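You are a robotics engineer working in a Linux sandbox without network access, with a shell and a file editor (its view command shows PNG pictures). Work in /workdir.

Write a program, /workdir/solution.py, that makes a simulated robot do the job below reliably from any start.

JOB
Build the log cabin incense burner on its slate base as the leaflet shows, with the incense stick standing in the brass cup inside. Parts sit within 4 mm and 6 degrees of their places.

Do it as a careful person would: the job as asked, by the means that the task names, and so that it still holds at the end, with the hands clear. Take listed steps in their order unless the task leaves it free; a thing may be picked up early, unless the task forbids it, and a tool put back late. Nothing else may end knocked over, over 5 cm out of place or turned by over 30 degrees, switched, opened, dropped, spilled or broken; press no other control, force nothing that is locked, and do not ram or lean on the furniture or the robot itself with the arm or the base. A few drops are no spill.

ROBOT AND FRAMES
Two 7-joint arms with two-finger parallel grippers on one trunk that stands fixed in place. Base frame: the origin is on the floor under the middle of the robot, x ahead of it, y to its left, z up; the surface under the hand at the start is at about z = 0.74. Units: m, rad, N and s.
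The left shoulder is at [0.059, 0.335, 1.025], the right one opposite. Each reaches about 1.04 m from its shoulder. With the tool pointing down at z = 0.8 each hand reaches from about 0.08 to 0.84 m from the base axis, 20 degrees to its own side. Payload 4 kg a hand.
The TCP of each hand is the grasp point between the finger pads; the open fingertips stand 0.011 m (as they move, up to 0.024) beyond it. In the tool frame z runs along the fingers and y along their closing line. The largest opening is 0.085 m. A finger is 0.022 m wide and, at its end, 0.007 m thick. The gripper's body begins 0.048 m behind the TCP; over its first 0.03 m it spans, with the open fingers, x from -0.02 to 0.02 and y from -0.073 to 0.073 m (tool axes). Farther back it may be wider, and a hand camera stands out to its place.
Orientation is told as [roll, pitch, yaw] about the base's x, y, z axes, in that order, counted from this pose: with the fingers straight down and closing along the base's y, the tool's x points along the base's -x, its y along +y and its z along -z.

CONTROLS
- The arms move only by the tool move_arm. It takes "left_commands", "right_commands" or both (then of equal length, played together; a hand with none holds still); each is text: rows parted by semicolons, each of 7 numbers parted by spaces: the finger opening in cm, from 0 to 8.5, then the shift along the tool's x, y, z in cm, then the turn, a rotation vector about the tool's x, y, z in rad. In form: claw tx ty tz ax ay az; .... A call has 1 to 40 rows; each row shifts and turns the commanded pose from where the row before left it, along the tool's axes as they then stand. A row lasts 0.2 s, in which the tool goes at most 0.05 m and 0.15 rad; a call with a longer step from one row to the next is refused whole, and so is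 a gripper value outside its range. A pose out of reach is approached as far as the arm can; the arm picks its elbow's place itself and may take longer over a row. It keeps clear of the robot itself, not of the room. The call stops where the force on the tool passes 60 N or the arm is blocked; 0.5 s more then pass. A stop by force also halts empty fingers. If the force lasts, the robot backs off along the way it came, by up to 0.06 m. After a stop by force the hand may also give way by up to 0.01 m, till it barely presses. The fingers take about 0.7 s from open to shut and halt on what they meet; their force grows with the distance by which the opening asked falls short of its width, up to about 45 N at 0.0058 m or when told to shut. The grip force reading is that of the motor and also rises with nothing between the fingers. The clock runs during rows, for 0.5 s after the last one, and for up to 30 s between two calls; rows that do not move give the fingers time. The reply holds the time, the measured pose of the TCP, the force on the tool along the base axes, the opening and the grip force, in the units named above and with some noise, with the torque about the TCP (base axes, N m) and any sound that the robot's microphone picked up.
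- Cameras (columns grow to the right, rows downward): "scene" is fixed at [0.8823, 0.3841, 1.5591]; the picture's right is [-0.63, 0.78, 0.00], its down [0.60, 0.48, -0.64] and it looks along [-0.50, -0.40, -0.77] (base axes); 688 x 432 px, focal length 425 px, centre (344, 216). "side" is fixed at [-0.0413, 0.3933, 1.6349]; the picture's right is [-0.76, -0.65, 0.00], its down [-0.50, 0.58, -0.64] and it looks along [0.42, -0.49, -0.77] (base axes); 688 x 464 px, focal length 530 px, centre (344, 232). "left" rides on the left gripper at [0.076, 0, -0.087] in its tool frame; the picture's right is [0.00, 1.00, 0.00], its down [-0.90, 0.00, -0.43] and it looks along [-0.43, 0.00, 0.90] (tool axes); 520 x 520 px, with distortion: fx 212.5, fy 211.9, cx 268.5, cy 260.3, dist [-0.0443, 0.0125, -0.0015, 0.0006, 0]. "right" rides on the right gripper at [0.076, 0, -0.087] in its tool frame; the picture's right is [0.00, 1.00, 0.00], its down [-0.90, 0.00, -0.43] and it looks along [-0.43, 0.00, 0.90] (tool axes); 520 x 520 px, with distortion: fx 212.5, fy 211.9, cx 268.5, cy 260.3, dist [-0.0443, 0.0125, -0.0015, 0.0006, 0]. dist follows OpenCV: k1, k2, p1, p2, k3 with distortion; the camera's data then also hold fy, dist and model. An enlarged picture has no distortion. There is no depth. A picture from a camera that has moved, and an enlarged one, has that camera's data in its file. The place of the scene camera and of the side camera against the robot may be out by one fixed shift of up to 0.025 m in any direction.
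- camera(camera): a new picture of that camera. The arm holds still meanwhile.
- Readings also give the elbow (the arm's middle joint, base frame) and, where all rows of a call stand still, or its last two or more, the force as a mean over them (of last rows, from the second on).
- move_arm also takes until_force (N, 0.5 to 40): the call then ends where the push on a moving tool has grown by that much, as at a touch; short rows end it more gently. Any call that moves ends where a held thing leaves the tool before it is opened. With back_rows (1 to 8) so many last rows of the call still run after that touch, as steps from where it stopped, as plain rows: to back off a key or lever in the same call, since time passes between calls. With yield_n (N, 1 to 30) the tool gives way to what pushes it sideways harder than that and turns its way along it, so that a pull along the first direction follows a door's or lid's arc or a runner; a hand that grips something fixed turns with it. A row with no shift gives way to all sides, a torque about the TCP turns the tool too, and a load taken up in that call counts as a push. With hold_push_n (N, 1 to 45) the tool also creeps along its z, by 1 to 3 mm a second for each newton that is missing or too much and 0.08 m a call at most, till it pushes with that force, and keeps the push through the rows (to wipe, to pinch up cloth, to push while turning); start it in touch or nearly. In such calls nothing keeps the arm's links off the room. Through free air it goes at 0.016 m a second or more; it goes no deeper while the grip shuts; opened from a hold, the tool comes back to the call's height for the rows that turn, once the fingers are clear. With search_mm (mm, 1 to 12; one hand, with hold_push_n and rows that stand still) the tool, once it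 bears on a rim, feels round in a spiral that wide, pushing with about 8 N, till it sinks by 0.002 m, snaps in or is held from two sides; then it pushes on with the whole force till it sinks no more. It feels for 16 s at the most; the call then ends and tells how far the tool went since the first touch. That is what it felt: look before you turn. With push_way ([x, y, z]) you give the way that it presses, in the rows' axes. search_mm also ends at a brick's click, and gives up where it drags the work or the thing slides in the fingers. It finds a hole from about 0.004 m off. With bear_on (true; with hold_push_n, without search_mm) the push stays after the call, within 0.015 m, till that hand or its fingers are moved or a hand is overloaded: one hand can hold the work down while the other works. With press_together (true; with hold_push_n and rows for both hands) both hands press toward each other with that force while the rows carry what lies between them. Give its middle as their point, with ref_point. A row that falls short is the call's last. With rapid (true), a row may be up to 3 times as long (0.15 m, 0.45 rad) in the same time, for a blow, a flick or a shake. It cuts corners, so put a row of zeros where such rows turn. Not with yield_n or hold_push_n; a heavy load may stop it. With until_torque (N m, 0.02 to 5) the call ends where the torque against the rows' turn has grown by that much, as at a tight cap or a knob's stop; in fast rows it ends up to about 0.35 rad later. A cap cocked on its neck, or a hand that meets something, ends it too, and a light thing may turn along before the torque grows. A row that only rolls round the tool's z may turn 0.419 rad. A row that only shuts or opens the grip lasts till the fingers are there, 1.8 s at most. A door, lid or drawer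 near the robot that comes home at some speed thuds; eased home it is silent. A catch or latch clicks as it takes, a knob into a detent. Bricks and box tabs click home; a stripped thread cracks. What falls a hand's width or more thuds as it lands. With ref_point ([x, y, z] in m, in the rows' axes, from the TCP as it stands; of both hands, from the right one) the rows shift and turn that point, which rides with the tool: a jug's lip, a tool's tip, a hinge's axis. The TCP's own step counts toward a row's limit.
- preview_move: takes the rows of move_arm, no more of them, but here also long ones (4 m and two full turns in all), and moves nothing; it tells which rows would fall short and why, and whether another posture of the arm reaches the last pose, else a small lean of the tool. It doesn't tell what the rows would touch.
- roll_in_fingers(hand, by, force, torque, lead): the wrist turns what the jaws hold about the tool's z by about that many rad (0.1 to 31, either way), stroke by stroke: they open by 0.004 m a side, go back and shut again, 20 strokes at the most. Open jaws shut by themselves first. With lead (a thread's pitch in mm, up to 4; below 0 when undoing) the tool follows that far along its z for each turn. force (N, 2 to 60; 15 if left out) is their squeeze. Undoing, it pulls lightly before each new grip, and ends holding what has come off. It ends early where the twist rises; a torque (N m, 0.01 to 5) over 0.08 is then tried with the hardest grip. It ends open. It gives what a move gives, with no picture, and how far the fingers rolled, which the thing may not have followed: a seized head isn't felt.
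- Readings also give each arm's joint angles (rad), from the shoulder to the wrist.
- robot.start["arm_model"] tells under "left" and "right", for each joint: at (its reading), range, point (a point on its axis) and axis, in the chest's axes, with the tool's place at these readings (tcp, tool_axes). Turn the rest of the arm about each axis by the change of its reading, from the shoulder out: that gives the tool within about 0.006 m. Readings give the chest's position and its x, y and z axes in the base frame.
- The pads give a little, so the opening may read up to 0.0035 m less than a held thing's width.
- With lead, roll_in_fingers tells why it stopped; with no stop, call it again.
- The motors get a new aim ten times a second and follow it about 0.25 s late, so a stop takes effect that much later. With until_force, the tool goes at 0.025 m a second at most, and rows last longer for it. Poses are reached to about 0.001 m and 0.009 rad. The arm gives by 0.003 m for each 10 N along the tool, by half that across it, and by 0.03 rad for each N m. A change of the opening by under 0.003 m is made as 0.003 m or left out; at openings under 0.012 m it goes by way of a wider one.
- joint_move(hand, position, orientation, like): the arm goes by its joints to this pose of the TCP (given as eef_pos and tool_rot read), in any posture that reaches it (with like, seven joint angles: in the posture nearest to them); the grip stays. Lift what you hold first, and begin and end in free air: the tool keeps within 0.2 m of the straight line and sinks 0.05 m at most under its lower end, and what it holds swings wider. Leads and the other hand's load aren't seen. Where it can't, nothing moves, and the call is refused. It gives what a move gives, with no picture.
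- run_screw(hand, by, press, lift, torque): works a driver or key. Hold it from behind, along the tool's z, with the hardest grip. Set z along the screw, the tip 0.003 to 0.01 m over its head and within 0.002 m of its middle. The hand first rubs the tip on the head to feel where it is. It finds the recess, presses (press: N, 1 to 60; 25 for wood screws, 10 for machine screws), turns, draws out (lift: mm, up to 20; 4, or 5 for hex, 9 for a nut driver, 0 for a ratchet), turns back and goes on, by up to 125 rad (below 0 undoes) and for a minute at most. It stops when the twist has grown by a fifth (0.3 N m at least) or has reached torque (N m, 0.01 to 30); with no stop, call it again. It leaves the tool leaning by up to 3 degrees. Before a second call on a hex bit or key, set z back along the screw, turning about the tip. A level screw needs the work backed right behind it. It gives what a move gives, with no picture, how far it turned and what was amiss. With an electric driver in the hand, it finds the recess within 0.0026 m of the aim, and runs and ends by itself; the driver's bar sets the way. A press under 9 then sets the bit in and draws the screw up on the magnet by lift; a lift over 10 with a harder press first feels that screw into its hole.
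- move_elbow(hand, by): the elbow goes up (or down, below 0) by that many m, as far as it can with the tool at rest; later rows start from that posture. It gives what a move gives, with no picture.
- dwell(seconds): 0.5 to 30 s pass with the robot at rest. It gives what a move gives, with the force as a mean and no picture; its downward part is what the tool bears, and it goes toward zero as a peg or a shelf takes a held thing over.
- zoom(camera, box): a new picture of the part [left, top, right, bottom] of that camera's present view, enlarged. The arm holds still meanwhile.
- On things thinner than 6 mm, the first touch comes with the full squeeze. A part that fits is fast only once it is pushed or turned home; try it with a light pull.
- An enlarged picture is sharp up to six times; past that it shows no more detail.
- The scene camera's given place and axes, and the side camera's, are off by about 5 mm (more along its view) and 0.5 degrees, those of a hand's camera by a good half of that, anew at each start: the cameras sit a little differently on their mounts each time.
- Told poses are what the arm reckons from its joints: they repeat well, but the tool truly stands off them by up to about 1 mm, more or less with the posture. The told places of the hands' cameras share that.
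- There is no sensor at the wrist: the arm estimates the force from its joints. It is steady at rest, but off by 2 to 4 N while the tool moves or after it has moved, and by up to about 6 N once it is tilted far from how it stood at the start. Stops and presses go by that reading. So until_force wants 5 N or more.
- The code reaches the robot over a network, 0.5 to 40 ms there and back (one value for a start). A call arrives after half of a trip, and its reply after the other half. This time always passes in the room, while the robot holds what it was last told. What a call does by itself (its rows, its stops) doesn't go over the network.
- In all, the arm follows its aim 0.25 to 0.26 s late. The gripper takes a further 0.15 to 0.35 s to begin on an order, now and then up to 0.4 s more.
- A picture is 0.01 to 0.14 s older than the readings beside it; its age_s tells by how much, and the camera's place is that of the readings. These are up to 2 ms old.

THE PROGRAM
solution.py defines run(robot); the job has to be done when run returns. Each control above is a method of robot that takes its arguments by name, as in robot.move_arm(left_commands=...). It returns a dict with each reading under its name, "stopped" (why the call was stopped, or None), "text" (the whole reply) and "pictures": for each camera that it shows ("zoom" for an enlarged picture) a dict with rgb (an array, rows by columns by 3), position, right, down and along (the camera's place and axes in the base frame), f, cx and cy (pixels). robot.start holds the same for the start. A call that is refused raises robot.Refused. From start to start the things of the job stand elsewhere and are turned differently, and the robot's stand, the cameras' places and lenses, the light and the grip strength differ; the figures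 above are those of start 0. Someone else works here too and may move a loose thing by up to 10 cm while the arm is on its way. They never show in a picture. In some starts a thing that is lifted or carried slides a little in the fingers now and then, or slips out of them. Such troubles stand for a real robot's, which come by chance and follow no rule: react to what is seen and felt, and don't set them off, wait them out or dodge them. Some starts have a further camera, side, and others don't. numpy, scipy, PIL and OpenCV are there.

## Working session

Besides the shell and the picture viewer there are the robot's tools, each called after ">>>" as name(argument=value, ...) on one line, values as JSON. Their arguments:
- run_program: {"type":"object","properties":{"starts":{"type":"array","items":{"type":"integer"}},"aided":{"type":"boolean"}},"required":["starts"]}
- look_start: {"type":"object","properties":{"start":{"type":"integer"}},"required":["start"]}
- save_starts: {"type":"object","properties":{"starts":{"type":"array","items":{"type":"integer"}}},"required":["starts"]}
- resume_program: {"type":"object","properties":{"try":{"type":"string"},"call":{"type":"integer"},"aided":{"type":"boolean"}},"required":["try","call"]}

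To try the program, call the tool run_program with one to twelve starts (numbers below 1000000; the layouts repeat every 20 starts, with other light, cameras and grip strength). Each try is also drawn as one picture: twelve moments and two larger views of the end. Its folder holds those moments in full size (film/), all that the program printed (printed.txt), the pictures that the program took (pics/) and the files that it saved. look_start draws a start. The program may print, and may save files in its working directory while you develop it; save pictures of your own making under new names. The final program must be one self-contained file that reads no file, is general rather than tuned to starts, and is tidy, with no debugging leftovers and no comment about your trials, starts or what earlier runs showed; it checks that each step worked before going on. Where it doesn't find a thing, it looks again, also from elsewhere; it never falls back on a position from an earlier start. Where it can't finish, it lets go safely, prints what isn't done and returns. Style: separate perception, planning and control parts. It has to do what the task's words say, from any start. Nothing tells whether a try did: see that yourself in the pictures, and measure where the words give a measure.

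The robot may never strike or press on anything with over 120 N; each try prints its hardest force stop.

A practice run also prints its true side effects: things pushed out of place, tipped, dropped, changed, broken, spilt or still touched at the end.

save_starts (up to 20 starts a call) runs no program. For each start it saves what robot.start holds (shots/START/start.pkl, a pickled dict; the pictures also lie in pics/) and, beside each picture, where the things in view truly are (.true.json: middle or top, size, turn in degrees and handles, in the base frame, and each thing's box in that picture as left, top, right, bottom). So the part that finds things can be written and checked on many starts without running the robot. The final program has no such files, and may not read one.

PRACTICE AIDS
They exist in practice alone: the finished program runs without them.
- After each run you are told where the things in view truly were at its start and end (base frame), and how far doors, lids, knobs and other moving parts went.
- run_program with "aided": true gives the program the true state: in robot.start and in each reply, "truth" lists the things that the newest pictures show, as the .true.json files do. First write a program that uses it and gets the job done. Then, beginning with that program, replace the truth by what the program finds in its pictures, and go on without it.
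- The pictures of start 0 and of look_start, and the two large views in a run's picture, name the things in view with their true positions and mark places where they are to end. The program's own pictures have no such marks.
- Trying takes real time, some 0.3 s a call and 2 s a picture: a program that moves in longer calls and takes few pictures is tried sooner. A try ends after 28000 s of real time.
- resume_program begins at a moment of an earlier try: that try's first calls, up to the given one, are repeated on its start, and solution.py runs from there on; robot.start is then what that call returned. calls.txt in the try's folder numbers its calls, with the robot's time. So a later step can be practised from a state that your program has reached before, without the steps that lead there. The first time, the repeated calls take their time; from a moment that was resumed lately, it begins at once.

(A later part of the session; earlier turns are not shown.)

```bash
cd /workdir && cat src/30_pictures.py src/40_fit.py
```

```text
# ---------------------------------------------------------------------------
# Perception: pictures and colours
# ---------------------------------------------------------------------------

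# Colours as log ratios to the table's own. For each material: its range of lightness, then
# red minus green (dark end, light end, spread) and blue minus green (the same).
COLOURS = np.array([
    [-0.80, 0.35, 0.035, -0.015, 0.014, -0.045, 0.02, 0.017],
    [-1.70, -0.30, 0.51, 0.28, 0.055, -0.43, -0.11, 0.105],
    [-1.20, -0.20, -0.10, -0.08, 0.022, 0.16, 0.15, 0.026],
    [-1.70, -0.35, -0.54, -0.40, 0.070, -0.33, -0.07, 0.065],
    [-1.80, -0.35, 1.13, 0.62, 0.125, -0.20, 0.10, 0.075],
    [-1.90, -0.35, 0.10, 0.00, 0.035, -0.52, -0.36, 0.080],
    [-1.05, 0.40, 0.08, -0.025, 0.022, -0.045, 0.105, 0.026],
    [-2.20, 0.20, 0.53, 0.05, 0.090, -1.80, -0.62, 0.230],
    [-3.50, -1.25, 0.03, 0.00, 0.080, -0.02, 0.03, 0.100]], np.float32)
DARK_LEVEL = 6.0


def material_odds(rgb, white):
    """The probability of each material (first axis) for an array of colours."""
    level = (rgb / white).max(-1, keepdims=True)
    rgb = np.where(rgb > 244, np.maximum(rgb, white * level), rgb)
    logs = np.log((rgb + DARK_LEVEL) / (white + DARK_LEVEL)).astype(np.float32)
    light, red, blue = logs.mean(-1), logs[..., 0] - logs[..., 1], logs[..., 2] - logs[..., 1]
    grain = (1.2 / (rgb.mean(-1) + DARK_LEVEL)).astype(np.float32) ** 2
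    odds = []
    for dark, bright, red0, red1, red_spread, blue0, blue1, blue_spread in COLOURS:
        inside = np.clip(light, dark, bright)
        share = (inside - dark) / (bright - dark)
        red_var, blue_var = red_spread ** 2 + grain, blue_spread ** 2 + grain
        misfit = ((red - red0 - share * (red1 - red0)) ** 2 / red_var
                  + (blue - blue0 - share * (blue1 - blue0)) ** 2 / blue_var + ((light - inside) / 0.15) ** 2)
        odds.append((1 + misfit / 8) ** -5 / np.sqrt(red_var * blue_var) / (bright - dark))
    odds = np.array(odds)
    return odds / (odds.sum(0) + 0.05)


def camera_pose(data):
    u, _, vt = np.linalg.svd(np.c_[data["right"], data["down"], data["along"]])
    return pose(data["position"], u @ vt)


class Eye:
    """What is known of one hand's camera: its mount, the mount's error and the table's colour."""

    def __init__(self, data, tool):
        self.lens = data
        self.mount = inverse(tool) @ camera_pose(data)
        self.error = np.zeros(6)
        self.white = np.full(3, 200.0)

    def correction(self):
        return nudged(np.eye(4), self.error)


class Picture:
    """An undistorted picture from a hand's camera."""

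    def __init__(self, data, eye, gap):
        self.rgb = np.asarray(data["rgb"], np.float32)
        self.eye = eye
        self.told = camera_pose(data)
        self.f = data["f"]
        self.centre = np.array([data["cx"], data["cy"]])
        self.tool = self.told @ inverse(eye.mount)
        self.hand = (hand_solid(round(gap / MM), False), self.tool)

    @property
    def camera(self):
        return self.told @ self.eye.correction()

    def project(self, points):
        local = apply(inverse(self.camera), points)
        return local[..., :2] / np.maximum(local[..., 2:], 1e-3) * self.f + self.centre

    def rays(self, pixels):
        flat = (pixels - self.centre) / self.f
        return unit(np.c_[flat, np.ones(len(flat))]) @ self.camera[:3, :3].T

    def holds(self, pixels, margin=3):
        return ((pixels > margin) & (pixels < np.array(self.rgb.shape[1::-1]) - margin)).all(-1)

    def sample(self, pixels, image=None):
        """Values of the picture (or of an image of its size) at a 2-d array of pixel places."""
        at = (pixels - 0.5).astype(np.float32)
        image = self.rgb if image is None else image
        return cv2.remap(image, at, None, cv2.INTER_LINEAR, borderMode=cv2.BORDER_REPLICATE)

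    @functools.cache
    def clear_of_hand(self):
        """An image that is 1 where the hand's own fingers do not hide the view."""
        mask = np.ones(self.rgb.shape[:2], np.float32)
        for piece in self.hand[0].pieces[2:]:
            corners = self.project(apply(self.tool, piece.points)).clip(-9000, 9000)
            cv2.fillConvexPoly(mask, cv2.convexHull(corners.astype(np.int32)), 0)
        body = self.project(apply(self.tool, [(0.024, 0, -0.047)]))[0, 1]
        mask[max(int(body), 0):] = 0
        return mask

    def materials(self, rgb):
        return material_odds(rgb, self.eye.white)


def table_colour(colours):
    """The table's colour from pixels that mostly show it, even where a channel is clipped."""
    light = colours.mean(1)
    lit = colours[light > 0.8 * np.percentile(light, 80)]
    weakest = np.median(lit, 0).argmin()
    whole = lit[lit.max(1) < 250]
    if len(whole) < 0.02 * len(lit):
        return np.median(lit, 0)
    tint = np.median(whole / whole[:, weakest, None], 0)
    return tint * np.median(lit[:, weakest])


# ---------------------------------------------------------------------------
# Perception: fitting a shape's edges to pictures
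# ---------------------------------------------------------------------------

ON_TABLE = np.array([0.03, 0.03, 0.0003, 0.001, 0.001, 0.3])
MOUNT_DOUBT = np.array([0.003, 0.003, 0.005, 0.005, 0.005, 0.005])
Fit = collections.namedtuple("Fit", "pose score doubt")


def outline(picture, bodies, others, most):
    """Points on the edges of (solid, pose) pairs that the picture should show.

    Gives their places, pixels and normals in the picture, the materials on the two sides and how
    clear an edge to expect (1 where the material changes).
    """
    origin = picture.camera[:3, 3]
    starts, ends, owners = [], [], []
    for k, (solid, T) in enumerate(bodies):
        towards = apply(inverse(T), origin) - solid.edges.mean(1)
        front = np.einsum("efi,ei->ef", solid.edge_faces, towards) > 0
        sharp = (solid.edge_faces[:, 0] * solid.edge_faces[:, 1]).sum(1) < 0.75
        edges = apply(T, solid.edges[(front[:, 0] != front[:, 1]) | (front.all(1) & sharp)])
        starts.append(edges[:, 0])
        ends.append(edges[:, 1])
        owners.append(np.full(len(edges), k))
    starts, ends, owners = np.vstack(starts), np.vstack(ends), np.concatenate(owners)
    lengths = np.linalg.norm(np.cross(ends - starts, unit(starts - origin)), axis=1)
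    run = np.r_[0, np.cumsum(lengths)]
    pixel = distance(picture.camera, bodies[0][1]) / picture.f
    spacing = max(4 * pixel, run[-1] / (8 * most))
    along = np.arange(spacing / 2, run[-1], spacing)
    edge = np.searchsorted(run, along) - 1
    way = ends[edge] - starts[edge]
    points = starts[edge] + way * ((along - run[edge]) / lengths[edge])[:, None]
    keep = np.flatnonzero(picture.holds(picture.project(points), 6))
    keep = keep[::len(keep) // (3 * most) + 1]
    points, way, owners = points[keep], way[keep], owners[edge[keep]]
    for k, (solid, T) in enumerate(bodies):
        mine = np.flatnonzero(owners == k)
        owners[mine[solid.clearance(apply(inverse(T), points[mine])) < -0.3 * MM]] = -1
    points, way = points[owners >= 0], way[owners >= 0]
    pixels = picture.project(points)
    normals = unit(picture.project(points + MM * unit(way)) - pixels)[:, ::-1] * [-1, 1]

    scene = [*bodies, *others, picture.hand]
    offset = max(1.5, 0.5 * MM / pixel)
    rays = picture.rays(np.vstack([pixels - offset * normals, pixels + offset * normals]))
    depth, face, material, which = (a.reshape(2, len(points), *a.shape[1:]) for a in cast_all(scene, origin, rays))
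    reach = np.linalg.norm(points - origin, axis=1)
    nearest = which[depth.argmin(0), np.arange(len(points))]
    shown = ((depth.max(0) > reach - 2 * MM) & (np.abs(depth.min(0) - reach) < 10 * MM)
             & (nearest < len(bodies)) & (which != len(scene) - 1).all(0))
    step = np.minimum(depth.max(0), 9) - np.minimum(depth.min(0), 9) > 12 * MM
    crease = (face[0] * face[1]).sum(1) < 0.75
    clarity = np.select([material[0] != material[1], step, crease], [1.0, 0.4, 0.2], 0.0) * shown
    keep = clarity > 0
    return points[keep], pixels[keep], normals[keep], material[:, keep], clarity[keep]


def edges_across(picture, pixels, normals, materials, reach):
    """The four likeliest edges within reach (in pixels) of each point: offsets and weights."""
    count, half = len(pixels), 20
    stride = np.maximum(1.0, reach / (half - 4))
    steps = np.arange(-half, half + 1)
    across = (stride[:, None] * steps)[:, :, None, None] * normals[:, None, None]
    beside = np.linspace(-2.4, 2.4, 4)[:, None] * (normals[:, ::-1] * [-1, 1])[:, None, None]
    grid = pixels[:, None, None] + across + beside
    profile = picture.sample(grid.reshape(count, -1, 2)).reshape(count, len(steps), -1, 3).mean(2)
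    slope = np.linalg.norm(ndimage.gaussian_filter1d(profile, 0.9, axis=1, order=1), axis=2)
    contrast = slope / (ndimage.uniform_filter1d(profile.mean(2), 5, axis=1) + 20)

    rows = np.arange(count)
    odds = picture.materials(profile)
    first, second = odds[materials[0], rows], odds[materials[1], rows]
    window = np.array([1, 1, 1, 0, 0, 0, 0, 0, 0]) / 3
    before = ndimage.correlate1d(first - second, window, axis=1, mode="nearest")
    after = ndimage.correlate1d(second - first, window[::-1], axis=1, mode="nearest")
    alike = (materials[0] == materials[1])[:, None]
    suits = np.where(alike, 0.2 + 0.8 * ndimage.uniform_filter1d(first, 7, axis=1),
                     np.exp(2.0 * np.minimum(before + after - 1.5, 0)))
    weight = suits * contrast ** 2 / (contrast ** 2 + 0.06 ** 2) * np.sqrt(slope / (slope.max(1, keepdims=True) + 1e-6))
    weight *= (slope >= np.roll(slope, 1, 1)) & (slope > np.roll(slope, -1, 1)) & (np.abs(steps) < half - 2)

    best = np.clip(np.argsort(-weight, axis=1)[:, :4], 1, 2 * half - 1)
    left, peak, right = (slope[rows[:, None], best + k] for k in (-1, 0, 1))
    fine = np.clip(0.5 * (left - right) / np.minimum(left - 2 * peak + right, -1e-3), -0.5, 0.5)
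    return (steps[best] + fine) * stride[:, None], weight[rows[:, None], best]


def edge_evidence(picture, bodies, others, reach, most):
    """Edge points with the direction in which the picture fixes each, and candidate offsets in m."""
    points, pixels, normals, materials, clarity = outline(picture, bodies, others, most)
    if len(points) < 4:
        return None
    camera = picture.camera
    local = apply(inverse(camera), points)
    gradient = np.c_[normals, -(normals * local[:, :2]).sum(1) / local[:, 2]]
    pixel = local[:, 2] / picture.f / np.linalg.norm(gradient, axis=1)
    offsets, weights = edges_across(picture, pixels, normals, materials, reach / pixel)
    share = np.full(len(points), min(1.0, 60 / clarity.sum()))
    return dict(points=points, ways=unit(gradient) @ camera[:3, :3].T, offsets=offsets * pixel[:, None],
                weights=weights, pixel=pixel, clarity=clarity, share=share,
                camera=np.c_[-unit(gradient), -np.cross(local, unit(gradient))])


def fit_shape(pictures, shape, guess, others=(), frame=None, doubt=ON_TABLE, reaches=(10, 4, 1.5), eye=None):
    """Moves a rigid shape, given as (solid, local pose) pairs, till its edges lie on the pictures'.

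    The guess is trusted as far as `doubt` says, along and about the axes of `frame`. With `eye`, that
    camera's mount is corrected as well. The score is the share of clear edges that were found.
    """
    frame = pose(guess[:3, 3]) if frame is None else frame
    trust = 1 / np.r_[doubt, MOUNT_DOUBT if eye else np.full(6, 1e-7)] ** 2
    state = np.r_[np.zeros(6), eye.error if eye else np.zeros(6)]
    T = guess
    for reach in np.array(reaches) * MM:
        bodies = [(solid, T @ local) for solid, local in shape]
        found = [edge_evidence(p, bodies, others, reach, 250 if reach > 5 * MM else 450) for p in pictures]
        found = [e for e in found if e]
        if not found:
            return Fit(guess, 0.0, np.full(6, np.inf))
        e = {key: np.concatenate([f[key] for f in found]) for key in found[0]}
        ways = e["ways"] @ frame[:3, :3]
        arms = apply(inverse(frame), e["points"]) - state[:3]
        J = np.c_[ways, np.cross(arms, ways), e["camera"]]
        change = np.zeros(12)
        for blur in reach * np.array([0.5, 0.4, 0.3, 0.22, 0.16, 0.12]):
            sigma = np.sqrt(blur ** 2 + (0.2 * MM) ** 2 + (0.4 * e["pixel"]) ** 2)
            misses = e["offsets"] - (J @ change)[:, None]
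            belief = e["weights"] * np.exp(-0.5 * (misses / sigma[:, None]) ** 2)
            belief /= belief.sum(1, keepdims=True) + 0.06
            weight = e["clarity"] * e["share"] / sigma ** 2
            information = (J.T * (weight * belief.sum(1))) @ J + np.diag(trust)
            pull = J.T @ (weight * (belief * misses).sum(1)) - trust * (state + change)
            change += np.linalg.solve(information, pull)
        state += change
        T = frame @ nudged(np.eye(4), state[:6]) @ inverse(frame) @ guess
        if eye:
            eye.error = state[6:].copy()
    close = np.abs(e["offsets"] - (J @ change)[:, None]) < (0.6 * MM + e["pixel"])[:, None]
    met = np.minimum((e["weights"] * close).max(1) / 0.25, 1)
    counts = e["clarity"] ** 3
    return Fit(T, float(met @ counts / (counts.sum() + 3)), np.sqrt(np.diag(np.linalg.inv(information))[:6]))
```

```bash
cd /workdir && cat src/50_search.py src/60_reach.py src/62_scene.py
```

```text
# ---------------------------------------------------------------------------
# Perception: searching the table
# ---------------------------------------------------------------------------

CELL = 0.004
LAYERS = np.array([4, 11, 19, 29, 40, 52, 68]) * MM
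WORK_AREA = np.array([[0.1, -0.8], [1.1, 0.8]])
BARE = len(COLOURS)
Find = collections.namedtuple("Find", "kind pose score")


class Volume:
    """What the pictures agree on in layers over the table: which material stands where, and where it is bare."""

    def __init__(self, pictures, area):
        self.xs, self.ys = (np.arange(low, high, CELL) for low, high in area.T)
        flat = np.stack(np.meshgrid(self.xs, self.ys, indexing="ij"), -1)
        self.cells = np.zeros((BARE + 1, len(LAYERS), *flat.shape[:2]), np.float32)
        stuff, bare = self.cells[:BARE], self.cells[BARE]
        views = np.zeros_like(bare)
        for picture in pictures:
            odds = picture.materials(cv2.GaussianBlur(picture.rgb, (0, 0), 0.7))
            for k, height in enumerate(LAYERS):
                pixels = picture.project(np.dstack([flat, np.full(flat.shape[:2], TABLE_TOP + height)]))
                seen = picture.holds(pixels) * picture.sample(pixels, picture.clear_of_hand())
                shows = np.array([picture.sample(pixels, image) for image in odds]) * seen
                bare[k] = np.maximum(bare[k], shows[TABLE])
                stuff[:, k] += shows
                views[k] += seen
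        stuff *= (1 - 0.7 * bare) / np.maximum(views, 0.5)

    def table_outline(self):
        """The lowest and highest x and y of the table top."""
        top = cv2.morphologyEx((self.cells[BARE, 0] > 0.5).astype(np.uint8), cv2.MORPH_OPEN, np.ones((5, 5)))
        xs, ys = self.xs[top.sum(1) > 0.15 / CELL], self.ys[top.sum(0) > 0.1 / CELL]
        return np.array([[xs[0], ys[0]], [xs[-1], ys[-1]]]) if len(xs) and len(ys) else WORK_AREA

    def keep_to(self, table):
        """Takes all beyond the table top for empty."""
        x_off = (self.xs < table[0, 0] - 0.012) | (self.xs > table[1, 0] + 0.012)
        y_off = (self.ys < table[0, 1] - 0.012) | (self.ys > table[1, 1] + 0.012)
        off = x_off[:, None] | y_off
        self.cells[:BARE, :, off] = 0
        self.cells[BARE][:, ndimage.binary_dilation(off, iterations=3)] = 0.7

    def matches(self, kind, rest, most):
        """The best poses of a thing that rests on the table like this."""
        inside, outside = probes(kind, rest)
        pad = int(2 * kind.solid.radius / CELL) + 6
        size = self.cells.shape[2:]
        padded = functools.cache(lambda channel, layer: np.pad(self.cells[channel, layer], pad))

        def agreement(groups, heading, floor):
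            product = np.ones(size, np.float32)
            for channel, points in groups:
                total = np.zeros(size, np.float32)
                cells = np.round(points[:, :2] @ turn(heading * UP)[:2, :2].T / CELL).astype(int) + pad
                for (i, j), layer in zip(cells, points[:, 2].astype(int)):
                    total += padded(channel, layer)[i:i + size[0], j:j + size[1]]
                product *= floor + total / len(points)
            return product ** (1 / len(groups))

        span = 2 * np.pi / (kind.folds if rest[2, 2] > 0.99 else 1)
        peaks = []
        for heading in np.linspace(0, span, int(span * min(kind.solid.radius, 0.15) / 0.008) + 1, endpoint=False):
            score = agreement(inside, heading, 0.01) * agreement(outside, heading, 0.15)
            i, j = np.nonzero((score > 0.06) & (score == cv2.dilate(score, np.ones((5, 5), np.uint8))))
            peaks += zip(score[i, j], self.xs[i], self.ys[j], np.full(len(i), heading))
        chosen = []
        for score, x, y, heading in sorted(peaks, reverse=True):
            if len(chosen) == most or (chosen and score < 0.3 * chosen[0][0]):
                break
            if not any(np.hypot(x - u, y - v) < 0.018 and abs(wrap((heading - h) * 2 * np.pi / span)) < 2 / span
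                       for _, u, v, h in chosen):
                chosen.append((score, x, y, heading))
        return [pose((x, y, TABLE_TOP), turn(heading * UP)) @ rest for _, x, y, heading in chosen]


def probes(kind, rest):
    """Points (x, y, layer) within a resting thing, by the material over them, and beside it, by side."""
    corners = apply(rest, kind.hull.points)[:, :2]
    low, high = corners.min(0), corners.max(0)
    xs, ys = (np.arange(np.floor(a / CELL) - 3, b / CELL + 3) * CELL for a, b in zip(low, high))
    grid = thinned(np.array(list(itertools.product(xs, ys, range(len(LAYERS))))), 12000)
    local = apply(inverse(rest), np.c_[grid[:, :2], LAYERS[grid[:, 2].astype(int)]])
    gap = kind.hull.clearance(local)
    within = np.flatnonzero((kind.solid.clearance(local) < -1.0 * MM) & (gap > -0.014))[:90]
    up = rest[2, :3]
    cover = np.array([kind.solid.cast(point + up, -up[None])[2][0] for point in local[within]])
    inside = [(material, grid[within[cover == material]]) for material in set(cover) if np.sum(cover == material) > 5]
    beside = grid[(gap > 4 * MM) & (gap < 9 * MM) & (grid[:, 2] < 4)]
    side = np.c_[low - beside[:, :2], beside[:, :2] - high].argmax(1)
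    return inside, [(BARE, beside[side == k][:14]) for k in set(side)]


def thinned(rows, most):
    return rows[np.random.default_rng(0).permutation(len(rows))[:most]]


def best_views(pictures, kind, T, most):
    """The pictures that show most of the thing, and largest."""
    points = apply(T, thinned(kind.skin, 60))
    worth = []
    for picture in pictures:
        pixels = picture.project(points)
        share = np.mean(picture.holds(pixels) * picture.sample(pixels[None], picture.clear_of_hand())[0])
        steep = unit(picture.camera[:3, 3] - T[:3, 3])[2]
        worth.append((share > 0.25) * share ** 2 * steep * picture.f / distance(picture.camera, T))
    return [pictures[k] for k in np.argsort(worth)[::-1][:most] if worth[k] > 0.15 * max(worth)]


def clash(a, b):
    """Whether two finds claim the same room."""
    def share(inner, outer):
        points = apply(inverse(outer.pose) @ inner.pose, thinned(inner.kind.skin, 150))
        return np.mean(outer.kind.solid.clearance(0.9 * points + 0.1 * points.mean(0)) < -0.5 * MM)
    return distance(a.pose, b.pose) < a.kind.solid.radius + b.kind.solid.radius and max(share(a, b), share(b, a)) > 0.1


def solids(finds):
    return [(find.kind.solid, find.pose) for find in finds]


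def search(pictures, volume, wanted, known=()):
    """Finds things on the table. `wanted` maps kinds to their numbers; `known` finds are left alone."""
    def fitted(find, others, reaches):
        views = best_views(pictures, find.kind, find.pose, 3)
        fit = fit_shape(views, find.kind.shape, find.pose, solids(others), reaches=reaches)
        return Find(find.kind, fit.pose, fit.score)

    candidates = []
    for kind, count in wanted.items():
        guesses = [Find(kind, T, 0.0) for T in volume.matches(kind, kind.upright, 3 * count + 5)]
        candidates += [fitted(guess, known, (14, 7, 3) if kind.solid.radius > 0.12 else (8, 4, 2.5))
                       for guess in guesses if not any(clash(guess, find) for find in known)]
    found = []
    for find in sorted(candidates, key=lambda find: -find.score):
        if (find.score > 0.3 and sum(other.kind is find.kind for other in found) < wanted[find.kind]
                and not any(clash(find, other) for other in [*known, *found])):
            found.append(find)
    return [fitted(find, [*known, *found[:k], *found[k + 1:]], (4, 2.5)) for k, find in enumerate(found)]


# ---------------------------------------------------------------------------
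# Planning: what an arm can reach
# ---------------------------------------------------------------------------

FINGERS_DOWN = np.diag([-1.0, 1.0, -1.0])
NEAREST, FARTHEST = 0.275, 0.722
MOST_TWIST = 2.8


def tool_rotation(heading, lean=(0, 0, 0)):
    """Fingers down with the camera's side towards `heading`, then leant by a turn vector."""
    return turn(lean) @ turn((heading - np.pi) * UP) @ FINGERS_DOWN


def heading_and_lean(T):
    axis = np.cross(-UP, T[:3, 2])
    lean = unit(axis) * np.arctan2(np.linalg.norm(axis), -T[2, 2])
    x = turn(-lean) @ T[:3, 0]
    return np.arctan2(x[1], x[0]), lean


class Reach:
    """An elbow-up model of one arm; its methods take one tool pose or a stack of them."""

    def __init__(self, start, side):
        model = start["arm_model"][side]
        shoulder, elbow, wrist = np.array(model["point"])[[1, 3, 5]]
        self.shoulder = np.array(start["chest position"]) + shoulder @ np.array(start["chest axes"])
        self.upper, self.fore = np.linalg.norm(elbow - shoulder), np.linalg.norm(wrist - elbow)
        self.hand = np.linalg.norm(model["tcp"] - wrist)
        self.twist_sign = -np.sign(model["axis"][6][2])

    def wrist(self, T):
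        return T[..., :3, 3] - self.hand * T[..., :3, 2] - self.shoulder

    def bearing(self, T):
        wrist = self.wrist(T)
        return np.arctan2(wrist[..., 1], wrist[..., 0])

    def posture(self, T):
        """The wrist's distance from the shoulder, its bend and its twist."""
        wrist, x, z = self.wrist(T), T[..., :3, 0], T[..., :3, 2]
        span = np.linalg.norm(wrist, axis=-1)
        out = unit(wrist)
        up = unit(UP - out * out[..., 2:])
        cosine = np.clip((span ** 2 + self.fore ** 2 - self.upper ** 2) / (2 * span * self.fore), -1, 1)[..., None]
        forearm = cosine * out - np.sqrt(1 - cosine ** 2) * up
        hinge = unit(np.cross(forearm, z))
        bend = np.arccos(np.clip((forearm * z).sum(-1), -1, 1))
        bend = np.where((hinge * np.cross(UP, out)).sum(-1) > 0, bend, -bend)
        return span, bend, np.arctan2(-(x * hinge).sum(-1), (x * np.cross(z, hinge)).sum(-1))

    def strain(self, T):
        """Zero for an easy pose, rising towards the joints' ends, infinite beyond them."""
        span, bend, twist = self.posture(T)
        margins = np.array([(FARTHEST - span) / 0.04, (span - NEAREST) / 0.06, (bend - 0.25) / 0.35,
                            (1.95 - bend) / 0.2, (MOST_TWIST - np.abs(twist)) / 0.6])
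        return np.where(margins.min(0) < 0, np.inf, 1.5 * (np.maximum(1 - margins, 0) ** 2).sum(0))

    def pulled_in(self, T):
        """The pose moved level, towards or away from the shoulder, till the wrist is within reach."""
        wrist = self.wrist(T)
        level = np.hypot(*wrist[:2])
        limits = np.sqrt(np.maximum(np.array([NEAREST + 0.01, FARTHEST - 0.003]) ** 2 - wrist[2] ** 2, 0.2 ** 2))
        return shifted(T, np.r_[wrist[:2], 0] * (np.clip(level, *limits) / level - 1))

    def sweep(self, start, twist, goal):
        """Poses from start, where the wrist has this twist, to goal, turning the way the wrist can."""
        (heading0, lean0), (heading1, lean1) = heading_and_lean(start), heading_and_lean(goal)
        about_right = self.bearing(goal) - self.bearing(start) - (self.posture(goal)[2] - twist)
        swing = about_right + wrap(heading1 - heading0 - about_right)
        count = int(max(distance(start, goal) / 0.046, np.hypot(swing, np.linalg.norm(lean1 - lean0)) / 0.14)) + 1
        return [pose(start[:3, 3] + s * (goal[:3, 3] - start[:3, 3]),
                     tool_rotation(heading0 + s * swing, lean0 + s * (lean1 - lean0)))
                for s in np.linspace(0, 1, count + 1)]


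# ---------------------------------------------------------------------------
# Planning: the leaflet's steps and the state of the table
# ---------------------------------------------------------------------------

Slot = collections.namedtuple("Slot", "kind place entry")


def slot(kind, x, y, z, turned=0, entry=(0, 0, 20)):
    """A part's place on the base, and the offset from which it is let down (mm, degrees)."""
    return Slot(kind, pose(np.array([x, y, z]) * MM) @ about("z", turned), np.array(entry) * MM)


def course(number):
    height = SLATE_TOP + number * COURSE
    if number % 2:
        return [slot(SHORT_LOG, x, 0, height, 90) for x in both(SHORT_WALL)]
    return [slot(LONG_LOG, 0, y, height) for y in both(LONG_WALL)]


WALL_TOP = SLATE_TOP + 4 * COURSE
STEPS = [[slot(STICK, 0, 0, 18.5, entry=(0, 0, 15))],
         course(1), course(2), course(3), course(4),
         [slot(DOORWAY, 0, -80.7, SLATE_TOP, entry=(0, -3, 12))],
         [slot(GABLE, x, 0, WALL_TOP, 90) for x in both(SHORT_WALL)],
         [slot(ROOF, 0, 0, 76.5, entry=(0, 0, 22))],
         [slot(CHIMNEY, 0, 0, 76.5 + 78)]]


class Scene:
    """What is believed to stand where."""

    def __init__(self):
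        self.table = WORK_AREA
        self.base = None
        self.built = []
        self.loose = []

    def cabin(self):
        """The base and what is built on it, as one rigid shape."""
        return BASE.shape + [(kind.solid, place) for kind, place in self.built]

    def finds(self, without=None):
        cabin = [] if self.base is None else [(BASE, np.eye(4)), *self.built]
        return ([find for find in self.loose if find is not without]
                + [Find(kind, self.base @ place, 1.0) for kind, place in cabin])

    def cloud(self, without=None):
        return np.vstack([np.empty((0, 3))] + [apply(find.pose, find.kind.skin) for find in self.finds(without)])

    def replace(self, old, new=None):
        self.loose = [find for find in self.loose if find is not old] + ([new] if new else [])
        return new
```

```bash
cd /workdir && cat src/64_plan.py src/70_control.py src/80_job.py
```

```text
# ---------------------------------------------------------------------------
# Planning: grips and paths
# ---------------------------------------------------------------------------

# Where the pads take a part (mm), its turn from closing along y, the width there, and how far
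# below that point the fingers may reach.
GRIP_SPOTS = {STICK: ((0, 0, 22), 0, 14, 9), SHORT_LOG: ((0, 0, 0), 0, 26, 8.5), LONG_LOG: ((0, 0, 0), 0, 26, 8.5),
              DOORWAY: ((0, 4, 46), 90, 37.8, 12), GABLE: ((0, 0, 40), 0, 26, 13), ROOF: ((0, 0, 68), 0, 32, 10),
              CHIMNEY: ((0, 0, 20), 0, 32, 12)}
LEANS = (0, 12, -12, 24, -24, 36)
SIDE_LEANS = (0, 5, -5, 10, -10, 16, -16)
RELEASE_ROOM = 0.008
CARRY_HEIGHT = 0.112
Grip = collections.namedtuple("Grip", "tool pads width cost")
Plan = collections.namedtuple("Plan", "side part grip take opening slot held cost")


@functools.cache
def grips(kind):
    """The ways to hold a part: the tool's pose and the point between the pads, in the part's frame."""
    spot, heading, width, depth = GRIP_SPOTS[kind]
    ways = []
    for flip, lean in itertools.product((0, 180) if kind.folds == 1 else (0,), np.radians(LEANS)):
        R = tool_rotation(np.radians(heading + flip)) @ turn((0, lean, 0))
        beyond = (depth - 11 * abs(np.sin(lean))) / np.cos(lean) * MM
        pads = pose(np.array(spot) * MM, R)
        tool = pads @ pose((0, 0, beyond - fingertip(width * MM)))
        if hand_solid(round(width + 8)).clearance(apply(inverse(tool), kind.skin)).min() > 1.5 * MM:
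            ways.append(Grip(tool, pads, width * MM, (lean / (0.3 if lean > 0 else 0.16)) ** 2))
    return ways


def room(solid, T, cloud):
    """How far a solid at this pose stays from the points; 0.03 m counts as all the room needed."""
    points = apply(inverse(T), cloud)
    near = ((points > solid.low - 0.03) & (points < solid.high + 0.03)).all(1)
    return float(solid.clearance(points[near]).min(initial=0.03))


def lowest(solid, T):
    return (solid.points @ T[2, :3]).min() + T[2, 3] - TABLE_TOP


def hand_room(T, opening, cloud):
    """The hand's room at a pose and on its way straight down to it."""
    hand = hand_solid(round(opening / MM))
    if lowest(hand, T) < 2 * MM:
        return -1.0
    return min(room(hand, shifted(T, rise * UP), cloud) for rise in (0, 0.02, 0.045))


def crowding(gap):
    return np.inf if gap < 0.8 * MM else 6 * max(1 - gap / 0.007, 0) ** 2


def pose_costs(reach, poses):
    raised = poses.copy()
    raised[:, 2, 3] += 0.025
    across = np.maximum(-np.sign(reach.shoulder[1]) * poses[:, 1, 3] - 0.1, 0)
    cost = np.maximum(reach.strain(poses), reach.strain(raised)) + (across / 0.2) ** 2
    return np.where(poses[:, 2, 2] < -0.62, cost, np.inf)


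def takes(part, grip):
    """Tool poses that take a part with this grip, with the pose that it then has in the hand."""
    for S, side in itertools.product(part.kind.symmetries, np.radians(SIDE_LEANS)):
        if side == 0 or part.kind in (GABLE, SHORT_LOG, LONG_LOG):
            take = S @ grip.pads @ pose(rotation=turn((side, 0, 0))) @ inverse(grip.pads) @ grip.tool
            yield take, abs(side)


def plan_move(scene, arms, parts, slots, busy=None):
    """The easiest way for one arm to bring one of the parts to one of the slots, or None."""
    options = []
    for (side, arm), part in itertools.product(arms.items(), parts):
        for grip in grips(part.kind):
            ways, side_leans = zip(*takes(part, grip))
            picks = part.pose @ np.array(ways)
            ends = [(goal, S) for goal in slots for S in part.kind.symmetries]
            places = np.array([scene.base @ goal.place @ S @ grip.tool for goal, S in ends])
            pick_costs = pose_costs(arm.reach, picks) + (np.array(side_leans) / 0.08) ** 2
            twists = arm.reach.posture(picks)[2][:, None]
            costs = (grip.cost + pick_costs[:, None] + pose_costs(arm.reach, places) + 0.6 * (side != busy)
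                     + 0.2 * np.abs(twists - arm.reach.posture(places)[2]) + 0.15 * np.abs(twists - arm.twist))
            options += [(costs[i, j], side, part, grip, ways[i], side_leans[i], *ends[j])
                        for i, j in zip(*np.nonzero(np.isfinite(costs)))]
    clouds = {id(part): scene.cloud(part) for part in parts}
    rooms = {}

    def crowded(part, T, opening):
        key = (T.round(5).tobytes(), opening)
        if key not in rooms:
            rooms[key] = crowding(hand_room(T, opening, clouds[id(part)]))
        return rooms[key]

    best = None
    for cost, side, part, grip, take, side_lean, goal, S in sorted(options, key=lambda option: option[0]):
        if best and cost >= best.cost:
            break
        cost += crowded(part, scene.base @ goal.place @ S @ grip.tool, grip.width + RELEASE_ROOM)
        for spare, penalty in ((0.014, 0.0), (0.008, 0.4)):
            opening = grip.width + spare + (0.05 if part.kind is GABLE else 0.01) * side_lean
            total = cost + penalty + crowded(part, part.pose @ take, opening)
            if total < (best.cost if best else np.inf):
                best = Plan(side, part, grip, take, opening, goal._replace(place=goal.place @ S), inverse(grip.tool), total)
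    return best


def view_pose(arm, spot, height, twist, lean=0.0):
    """A tool pose that puts the camera at this height over a spot, as near as the arm can."""
    bearing = np.arctan2(*(np.asarray(spot)[:2] - arm.reach.shoulder[:2])[::-1])
    R = tool_rotation(bearing - twist, lean * np.array([np.sin(bearing), -np.cos(bearing), 0]))
    camera = np.r_[spot[0], spot[1], TABLE_TOP + height]
    return arm.reach.pulled_in(pose(camera - R @ arm.eye.mount[:3, 3], R))


def lifted(reach, T, height, bodies):
    """The pose raised till hand and load are this high over the table, and kept within reach."""
    low = min(lowest(solid, T @ local) for solid, local in bodies)
    return reach.pulled_in(shifted(T, max(height - low, 0) * UP))


def route(arm, goal, cloud, load=()):
    """A path up from where the tool is, over all that stands on the table, to a pose above the goal."""
    bodies = [(hand_solid(round(max(arm.opening, arm.gap) / MM)), np.eye(4)), *load]
    sweep = arm.reach.sweep(arm.tool, arm.twist, goal)
    best = None
    for height in CARRY_HEIGHT + np.array([0, 0.025, 0.05, 0.08, 0.12, 0.17]):
        path = [lifted(arm.reach, T, height, bodies) for T in sweep]
        gap = min(room(solid, T @ local, cloud) for T in path for solid, local in bodies)
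        if best is None or gap > best[0] + 0.003:
            best = gap, path
        if gap > 0.018:
            break
    rise = best[1][0][2, 3] - arm.tool[2, 3]
    return [arm.reach.pulled_in(shifted(arm.tool, min(rise, 0.03) * UP))] * bool(rise > 0.035) + best[1]


# ---------------------------------------------------------------------------
# Control: one arm with its gripper and camera
# ---------------------------------------------------------------------------

WIDE_OPEN = 0.085
MOST_ROWS = 40
ROW_SHIFT, ROW_TURN = 0.049, 0.147


class Trouble(Exception):
    """A step did not go as planned."""


class Arm:
    def __init__(self, robot, side):
        self.robot, self.side = robot, side
        self.sign = 1 if side == "left" else -1
        self.reach = Reach(robot.start, side)
        self.opening = WIDE_OPEN
        self.read(robot.start)
        self.eye = Eye(robot.start["pictures"][side], self.tool)

    def read(self, reply):
        def reading(name):
            return reply[f"{self.side}_{name}"]
        self.tool = pose(reading("eef_pos"), Rotation.from_euler("xyz", reading("tool_rot")).as_matrix() @ FINGERS_DOWN)
        self.gap, self.squeeze = reading("finger_gap"), reading("grasp_force")
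        self.force = np.array(reading("ft_force"))
        self.twist = self.reach.twist_sign * reading("joint angles")[6]
        self.stopped = reply["stopped"]

    def rows(self, path, pace=1.0):
        rows, last = [], self.tool
        for T in path:
            count = int(max(distance(last, T) / ROW_SHIFT, angle(last, T) / ROW_TURN) / pace) + 1
            poses = [between(last, T, k / count) for k in range(count + 1)]
            for a, b in itertools.pairwise(poses):
                step = inverse(a) @ b
                rows.append(np.r_[100 * step[:3, 3], turn_vector(step[:3, :3])])
            last = T
        return rows

    def text(self, rows):
        return ";".join(" ".join(f"{v:.4f}" for v in (100 * self.opening, *row)) for row in rows)

    def send(self, rows, **options):
        self.read(self.robot.move_arm(**{f"{self.side}_commands": self.text(rows)}, **options))

    def move(self, path, pace=1.0, settle=0, **options):
        """Follows the poses; tells whether the tool got to the last one."""
        for first in range(0, len(path), MOST_ROWS):
            leg = path[first:first + MOST_ROWS]
            rows = self.rows(leg, pace) + [np.zeros(6)] * settle
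            for row in range(0, len(rows), MOST_ROWS):
                self.send(rows[row:row + MOST_ROWS], **options)
                if self.stopped:
                    return False
            if distance(self.tool, leg[-1]) > 0.012 or angle(self.tool, leg[-1]) > 0.06:
                return False
        return True

    def set_fingers(self, opening):
        self.opening = opening
        self.send([np.zeros(6)])

    def look(self, points=None, margin=0.0):
        """A picture of the points with this much room round them; without points, the whole view."""
        lens = self.eye.lens
        size = min(lens["rgb"].shape[:2])
        middle, half = np.full(2, size / 2), size / 2
        if points is not None:
            local = apply(inverse(self.tool @ self.eye.mount), points)
            depth = np.maximum(local[:, 2:], 0.02)
            flat = np.vstack([(local[:, :2] + s * margin) / depth for s in (-1, 1)])
            flat *= 1 + lens["dist"][0] * np.minimum((flat ** 2).sum(1, keepdims=True), 1.5)
            pixels = np.clip(flat * lens["f"] + [lens["cx"], lens["cy"]], 0, size)
            half = np.clip(np.ptp(pixels, axis=0).max() / 2, size / 10, size / 2)
            middle = np.clip((pixels.min(0) + pixels.max(0)) / 2, half, size - half)
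        corner, side = (middle - half).astype(int).tolist(), int(2 * half)
        reply = self.robot.zoom(camera=self.side, box=[*corner, corner[0] + side, corner[1] + side])
        return Picture(reply["pictures"]["zoom"], self.eye, self.gap)


# ---------------------------------------------------------------------------
# The job
# ---------------------------------------------------------------------------

TOUCH = 8.0
SURVEY_HEIGHT = 0.43
CABIN_DOUBT = np.array([0.01, 0.01, 0.0008, 0.002, 0.002, 0.1])
LOOSE_IN_HAND = np.array([0.008, 0.0006, 0.008, 0.02, 0.2, 0.02])
FAST_IN_HAND = np.array([0.001, 0.0004, 0.0007, 0.006, 0.012, 0.01])
SEAT_DOUBT = np.array([0.004, 0.004, 0.003, 0.04, 0.04, 0.06])


class Builder:
    def __init__(self, robot):
        self.arms = {side: Arm(robot, side) for side in ("right", "left")}
        self.scene = Scene()
        self.busy = "left"

    # --- getting about

    def travel(self, arm, goal, load=(), settle=2):
        if not arm.move(route(arm, goal, self.scene.cloud(), load), settle=settle):
            raise Trouble(f"the {arm.side} arm did not get to where it was sent")

    def park(self, arm):
        self.travel(arm, view_pose(arm, (0.42, 0.63 * arm.sign), 0.4, np.clip(arm.twist, -1.2, 1.2)), settle=0)

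    def use(self, side):
        if side != self.busy:
            self.park(self.arms[self.busy])
            self.busy = side
        return self.arms[side]

    # --- looking

    def view(self, arm, spot, height=SURVEY_HEIGHT, twist=0.0, lean=0.0, points=None):
        self.travel(arm, view_pose(arm, spot, height, twist, lean))
        return arm.look(points, 0.02)

    def survey(self):
        scene, pictures = self.scene, []
        for side in self.arms:
            arm = self.use(side)
            s, twist = arm.sign, np.sign(arm.twist)
            first = self.view(arm, (0.45, 0.08 * s), twist=1.8 * twist)
            middle = np.array(list(itertools.product(np.linspace(0.42, 0.7, 50), np.linspace(-0.3, 0.3, 100), [TABLE_TOP])))
            pixels = first.project(middle)[None]
            seen = first.holds(pixels) & (first.sample(pixels, first.clear_of_hand()) > 0.5)
            arm.eye.white = table_colour(first.sample(pixels)[seen])
            scene.base = search([first], Volume([first], WORK_AREA), {BASE: 1})[0].pose
            corners = apply(scene.base, BASE.hull.points)
            close = [self.view(arm, scene.base[:2, 3], 0.24, share * twist, lean, corners)
                     for share, lean in ((1.9, 0.0), (-1.5, 0.0), (0.0, 0.3))]
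            scene.base = fit_shape([first, *close], BASE.shape, scene.base, eye=arm.eye, reaches=(14, 7, 3, 1.5, 1.2)).pose
            pictures += [first, self.view(arm, (0.68, 0.1 * s), lean=0.25), self.view(arm, (0.68, 0.4 * s), lean=0.2),
                         self.view(arm, (0.44, 0.42 * s))]
        volume = Volume(pictures, WORK_AREA)
        scene.table = volume.table_outline()
        volume.keep_to(scene.table)
        found = search(pictures, volume, {kind: kind.count for kind in (LEAFLET, *PARTS)}, scene.finds())
        scene.loose = [find for find in found if find.score > 0.45]

    def look_round(self, arm, part):
        """Looks for a part that is not where it was."""
        self.scene.replace(part)
        spot = part.pose[:2, 3]
        pictures = [self.view(arm, spot + offset, 0.36, np.clip(arm.twist, -2, 2)) for offset in ([0, 0.06], [0, -0.06])]
        volume = Volume(pictures, np.array([spot - 0.3, spot + 0.3]))
        volume.keep_to(self.scene.table)
        self.scene.loose += [find for find in search(pictures, volume, {part.kind: 1}, self.scene.finds()) if find.score > 0.45]

    def sight(self, arm, part):
        """The part as the arm's camera sees it now."""
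        picture = arm.look(apply(part.pose, part.kind.hull.points), 0.02)
        fit = fit_shape([picture], part.kind.shape, part.pose, solids(self.scene.finds(part)), reaches=(7, 3, 1.2))
        if fit.score < 0.5:
            self.look_round(arm, part)
            raise Trouble(f"the {part.kind.name} is not where it was")
        return self.scene.replace(part, Find(part.kind, fit.pose, fit.score))

    def sight_cabin(self, picture, others):
        scene = self.scene
        fit = fit_shape([picture], scene.cabin(), scene.base, [*solids(scene.loose), *others], doubt=CABIN_DOUBT,
                        reaches=(6, 2.5, 1.2))
        if fit.score > 0.5 and fit.doubt[:2].max() < 0.5 * MM:
            scene.base = fit.pose

    def sight_load(self, arm, kind, held):
        """Where the part sits in the hand."""
        picture = arm.look(apply(arm.tool @ held, kind.hull.points), 0.012)
        tool, others = picture.tool, solids(self.scene.finds())
        fit = fit_shape([picture], kind.shape, tool @ held, others, tool, LOOSE_IN_HAND, (8, 3, 1.2))
        if distance(fit.pose, tool @ held) < 2 * MM and angle(fit.pose, tool @ held) < 0.025:
            fit = fit_shape([picture], kind.shape, tool @ held, others, tool, FAST_IN_HAND, (2.5, 1.2))
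        arm.tool = tool
        return inverse(tool) @ fit.pose

    # --- moving a part

    def pick(self, arm, plan):
        part = plan.part
        arm.opening = plan.opening
        self.travel(arm, shifted(part.pose @ plan.take, 0.06 * UP))
        part = self.sight(arm, part)
        hand = hand_solid(round(plan.opening / MM))
        rise = (apply(part.pose, part.kind.hull.points)[:, 2].max() - TABLE_TOP
                - lowest(hand, part.pose @ plan.take) + 0.008) * UP
        if not arm.move([shifted(part.pose @ plan.take, rise)], settle=2):
            raise Trouble(f"the hand did not get down to the {part.kind.name}")
        part = self.sight(arm, part)
        take = part.pose @ plan.take
        if not arm.move([shifted(take, rise - 0.004 * UP), take], until_force=TOUCH):
            raise Trouble(f"the hand touched something on its way to the {part.kind.name}")
        arm.set_fingers(plan.grip.width - (0.0018 if part.kind is STICK else 0.006))
        if arm.squeeze < 5 or abs(arm.gap - plan.grip.width) > 0.004:
            arm.set_fingers(plan.opening)
            raise Trouble(f"the fingers did not take the {part.kind.name}")
        self.scene.replace(part)

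    def place(self, arm, plan):
        scene, kind, held, goal = self.scene, plan.part.kind, plan.held, plan.slot

        def tool_at(offset):
            return scene.base @ shifted(goal.place, offset) @ inverse(held)

        def measure():
            now = self.sight_load(arm, kind, held)
            self.sight_cabin(arm.look(apply(scene.base, BASE.hull.points), 0.015), [(kind.solid, arm.tool @ now)])
            return now

        self.travel(arm, tool_at(goal.entry + 0.02 * UP), [(kind.solid, held)])
        held = measure()
        if not arm.move([tool_at(goal.entry + 0.01 * UP), tool_at(goal.entry)], settle=2):
            raise Trouble(f"the {kind.name} did not get to its place")
        held = measure()
        arm.move([tool_at((goal.entry[2] - 0.003) * UP), tool_at(-0.0005 * UP)], until_force=TOUCH, settle=1)
        arm.set_fingers(plan.grip.width + RELEASE_ROOM)
        arm.move([arm.reach.pulled_in(shifted(arm.tool, rise * UP)) for rise in (0.015, 0.04, 0.07)], settle=2)
        picture = arm.look(apply(scene.base, BASE.hull.points), 0.03)
        self.sight_cabin(picture, [(kind.solid, scene.base @ goal.place)])
        fit_shape([picture], kind.shape, scene.base @ goal.place, solids(scene.finds()), doubt=SEAT_DOUBT, reaches=(6, 2.5, 1.2))
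        scene.built.append((kind, goal.place))

    def build(self):
        self.survey()
        for step in STEPS:
            open_slots = list(step)
            for _ in range(4):
                kind = step[0].kind
                plan = plan_move(self.scene, self.arms, [f for f in self.scene.loose if f.kind is kind], open_slots, self.busy)
                if plan is None:
                    return print(f"no way to move the {kind.name}")
                arm = self.use(plan.side)
                try:
                    if kind is ROOF:
                        self.travel(arm, shifted(self.scene.base @ plan.slot.place @ plan.grip.tool, 0.03 * UP))
                        self.sight_cabin(arm.look(apply(self.scene.base, BASE.hull.points), 0.03), [])
                    self.pick(arm, plan)
                except Trouble as trouble:
                    print(trouble)
                    continue
                self.place(arm, plan)
                open_slots = [s for s in open_slots if distance(s.place, plan.slot.place) > 0.05]
                if not open_slots:
                    break
        self.park(self.arms[self.busy])


def run(robot):
    Builder(robot).build()
```

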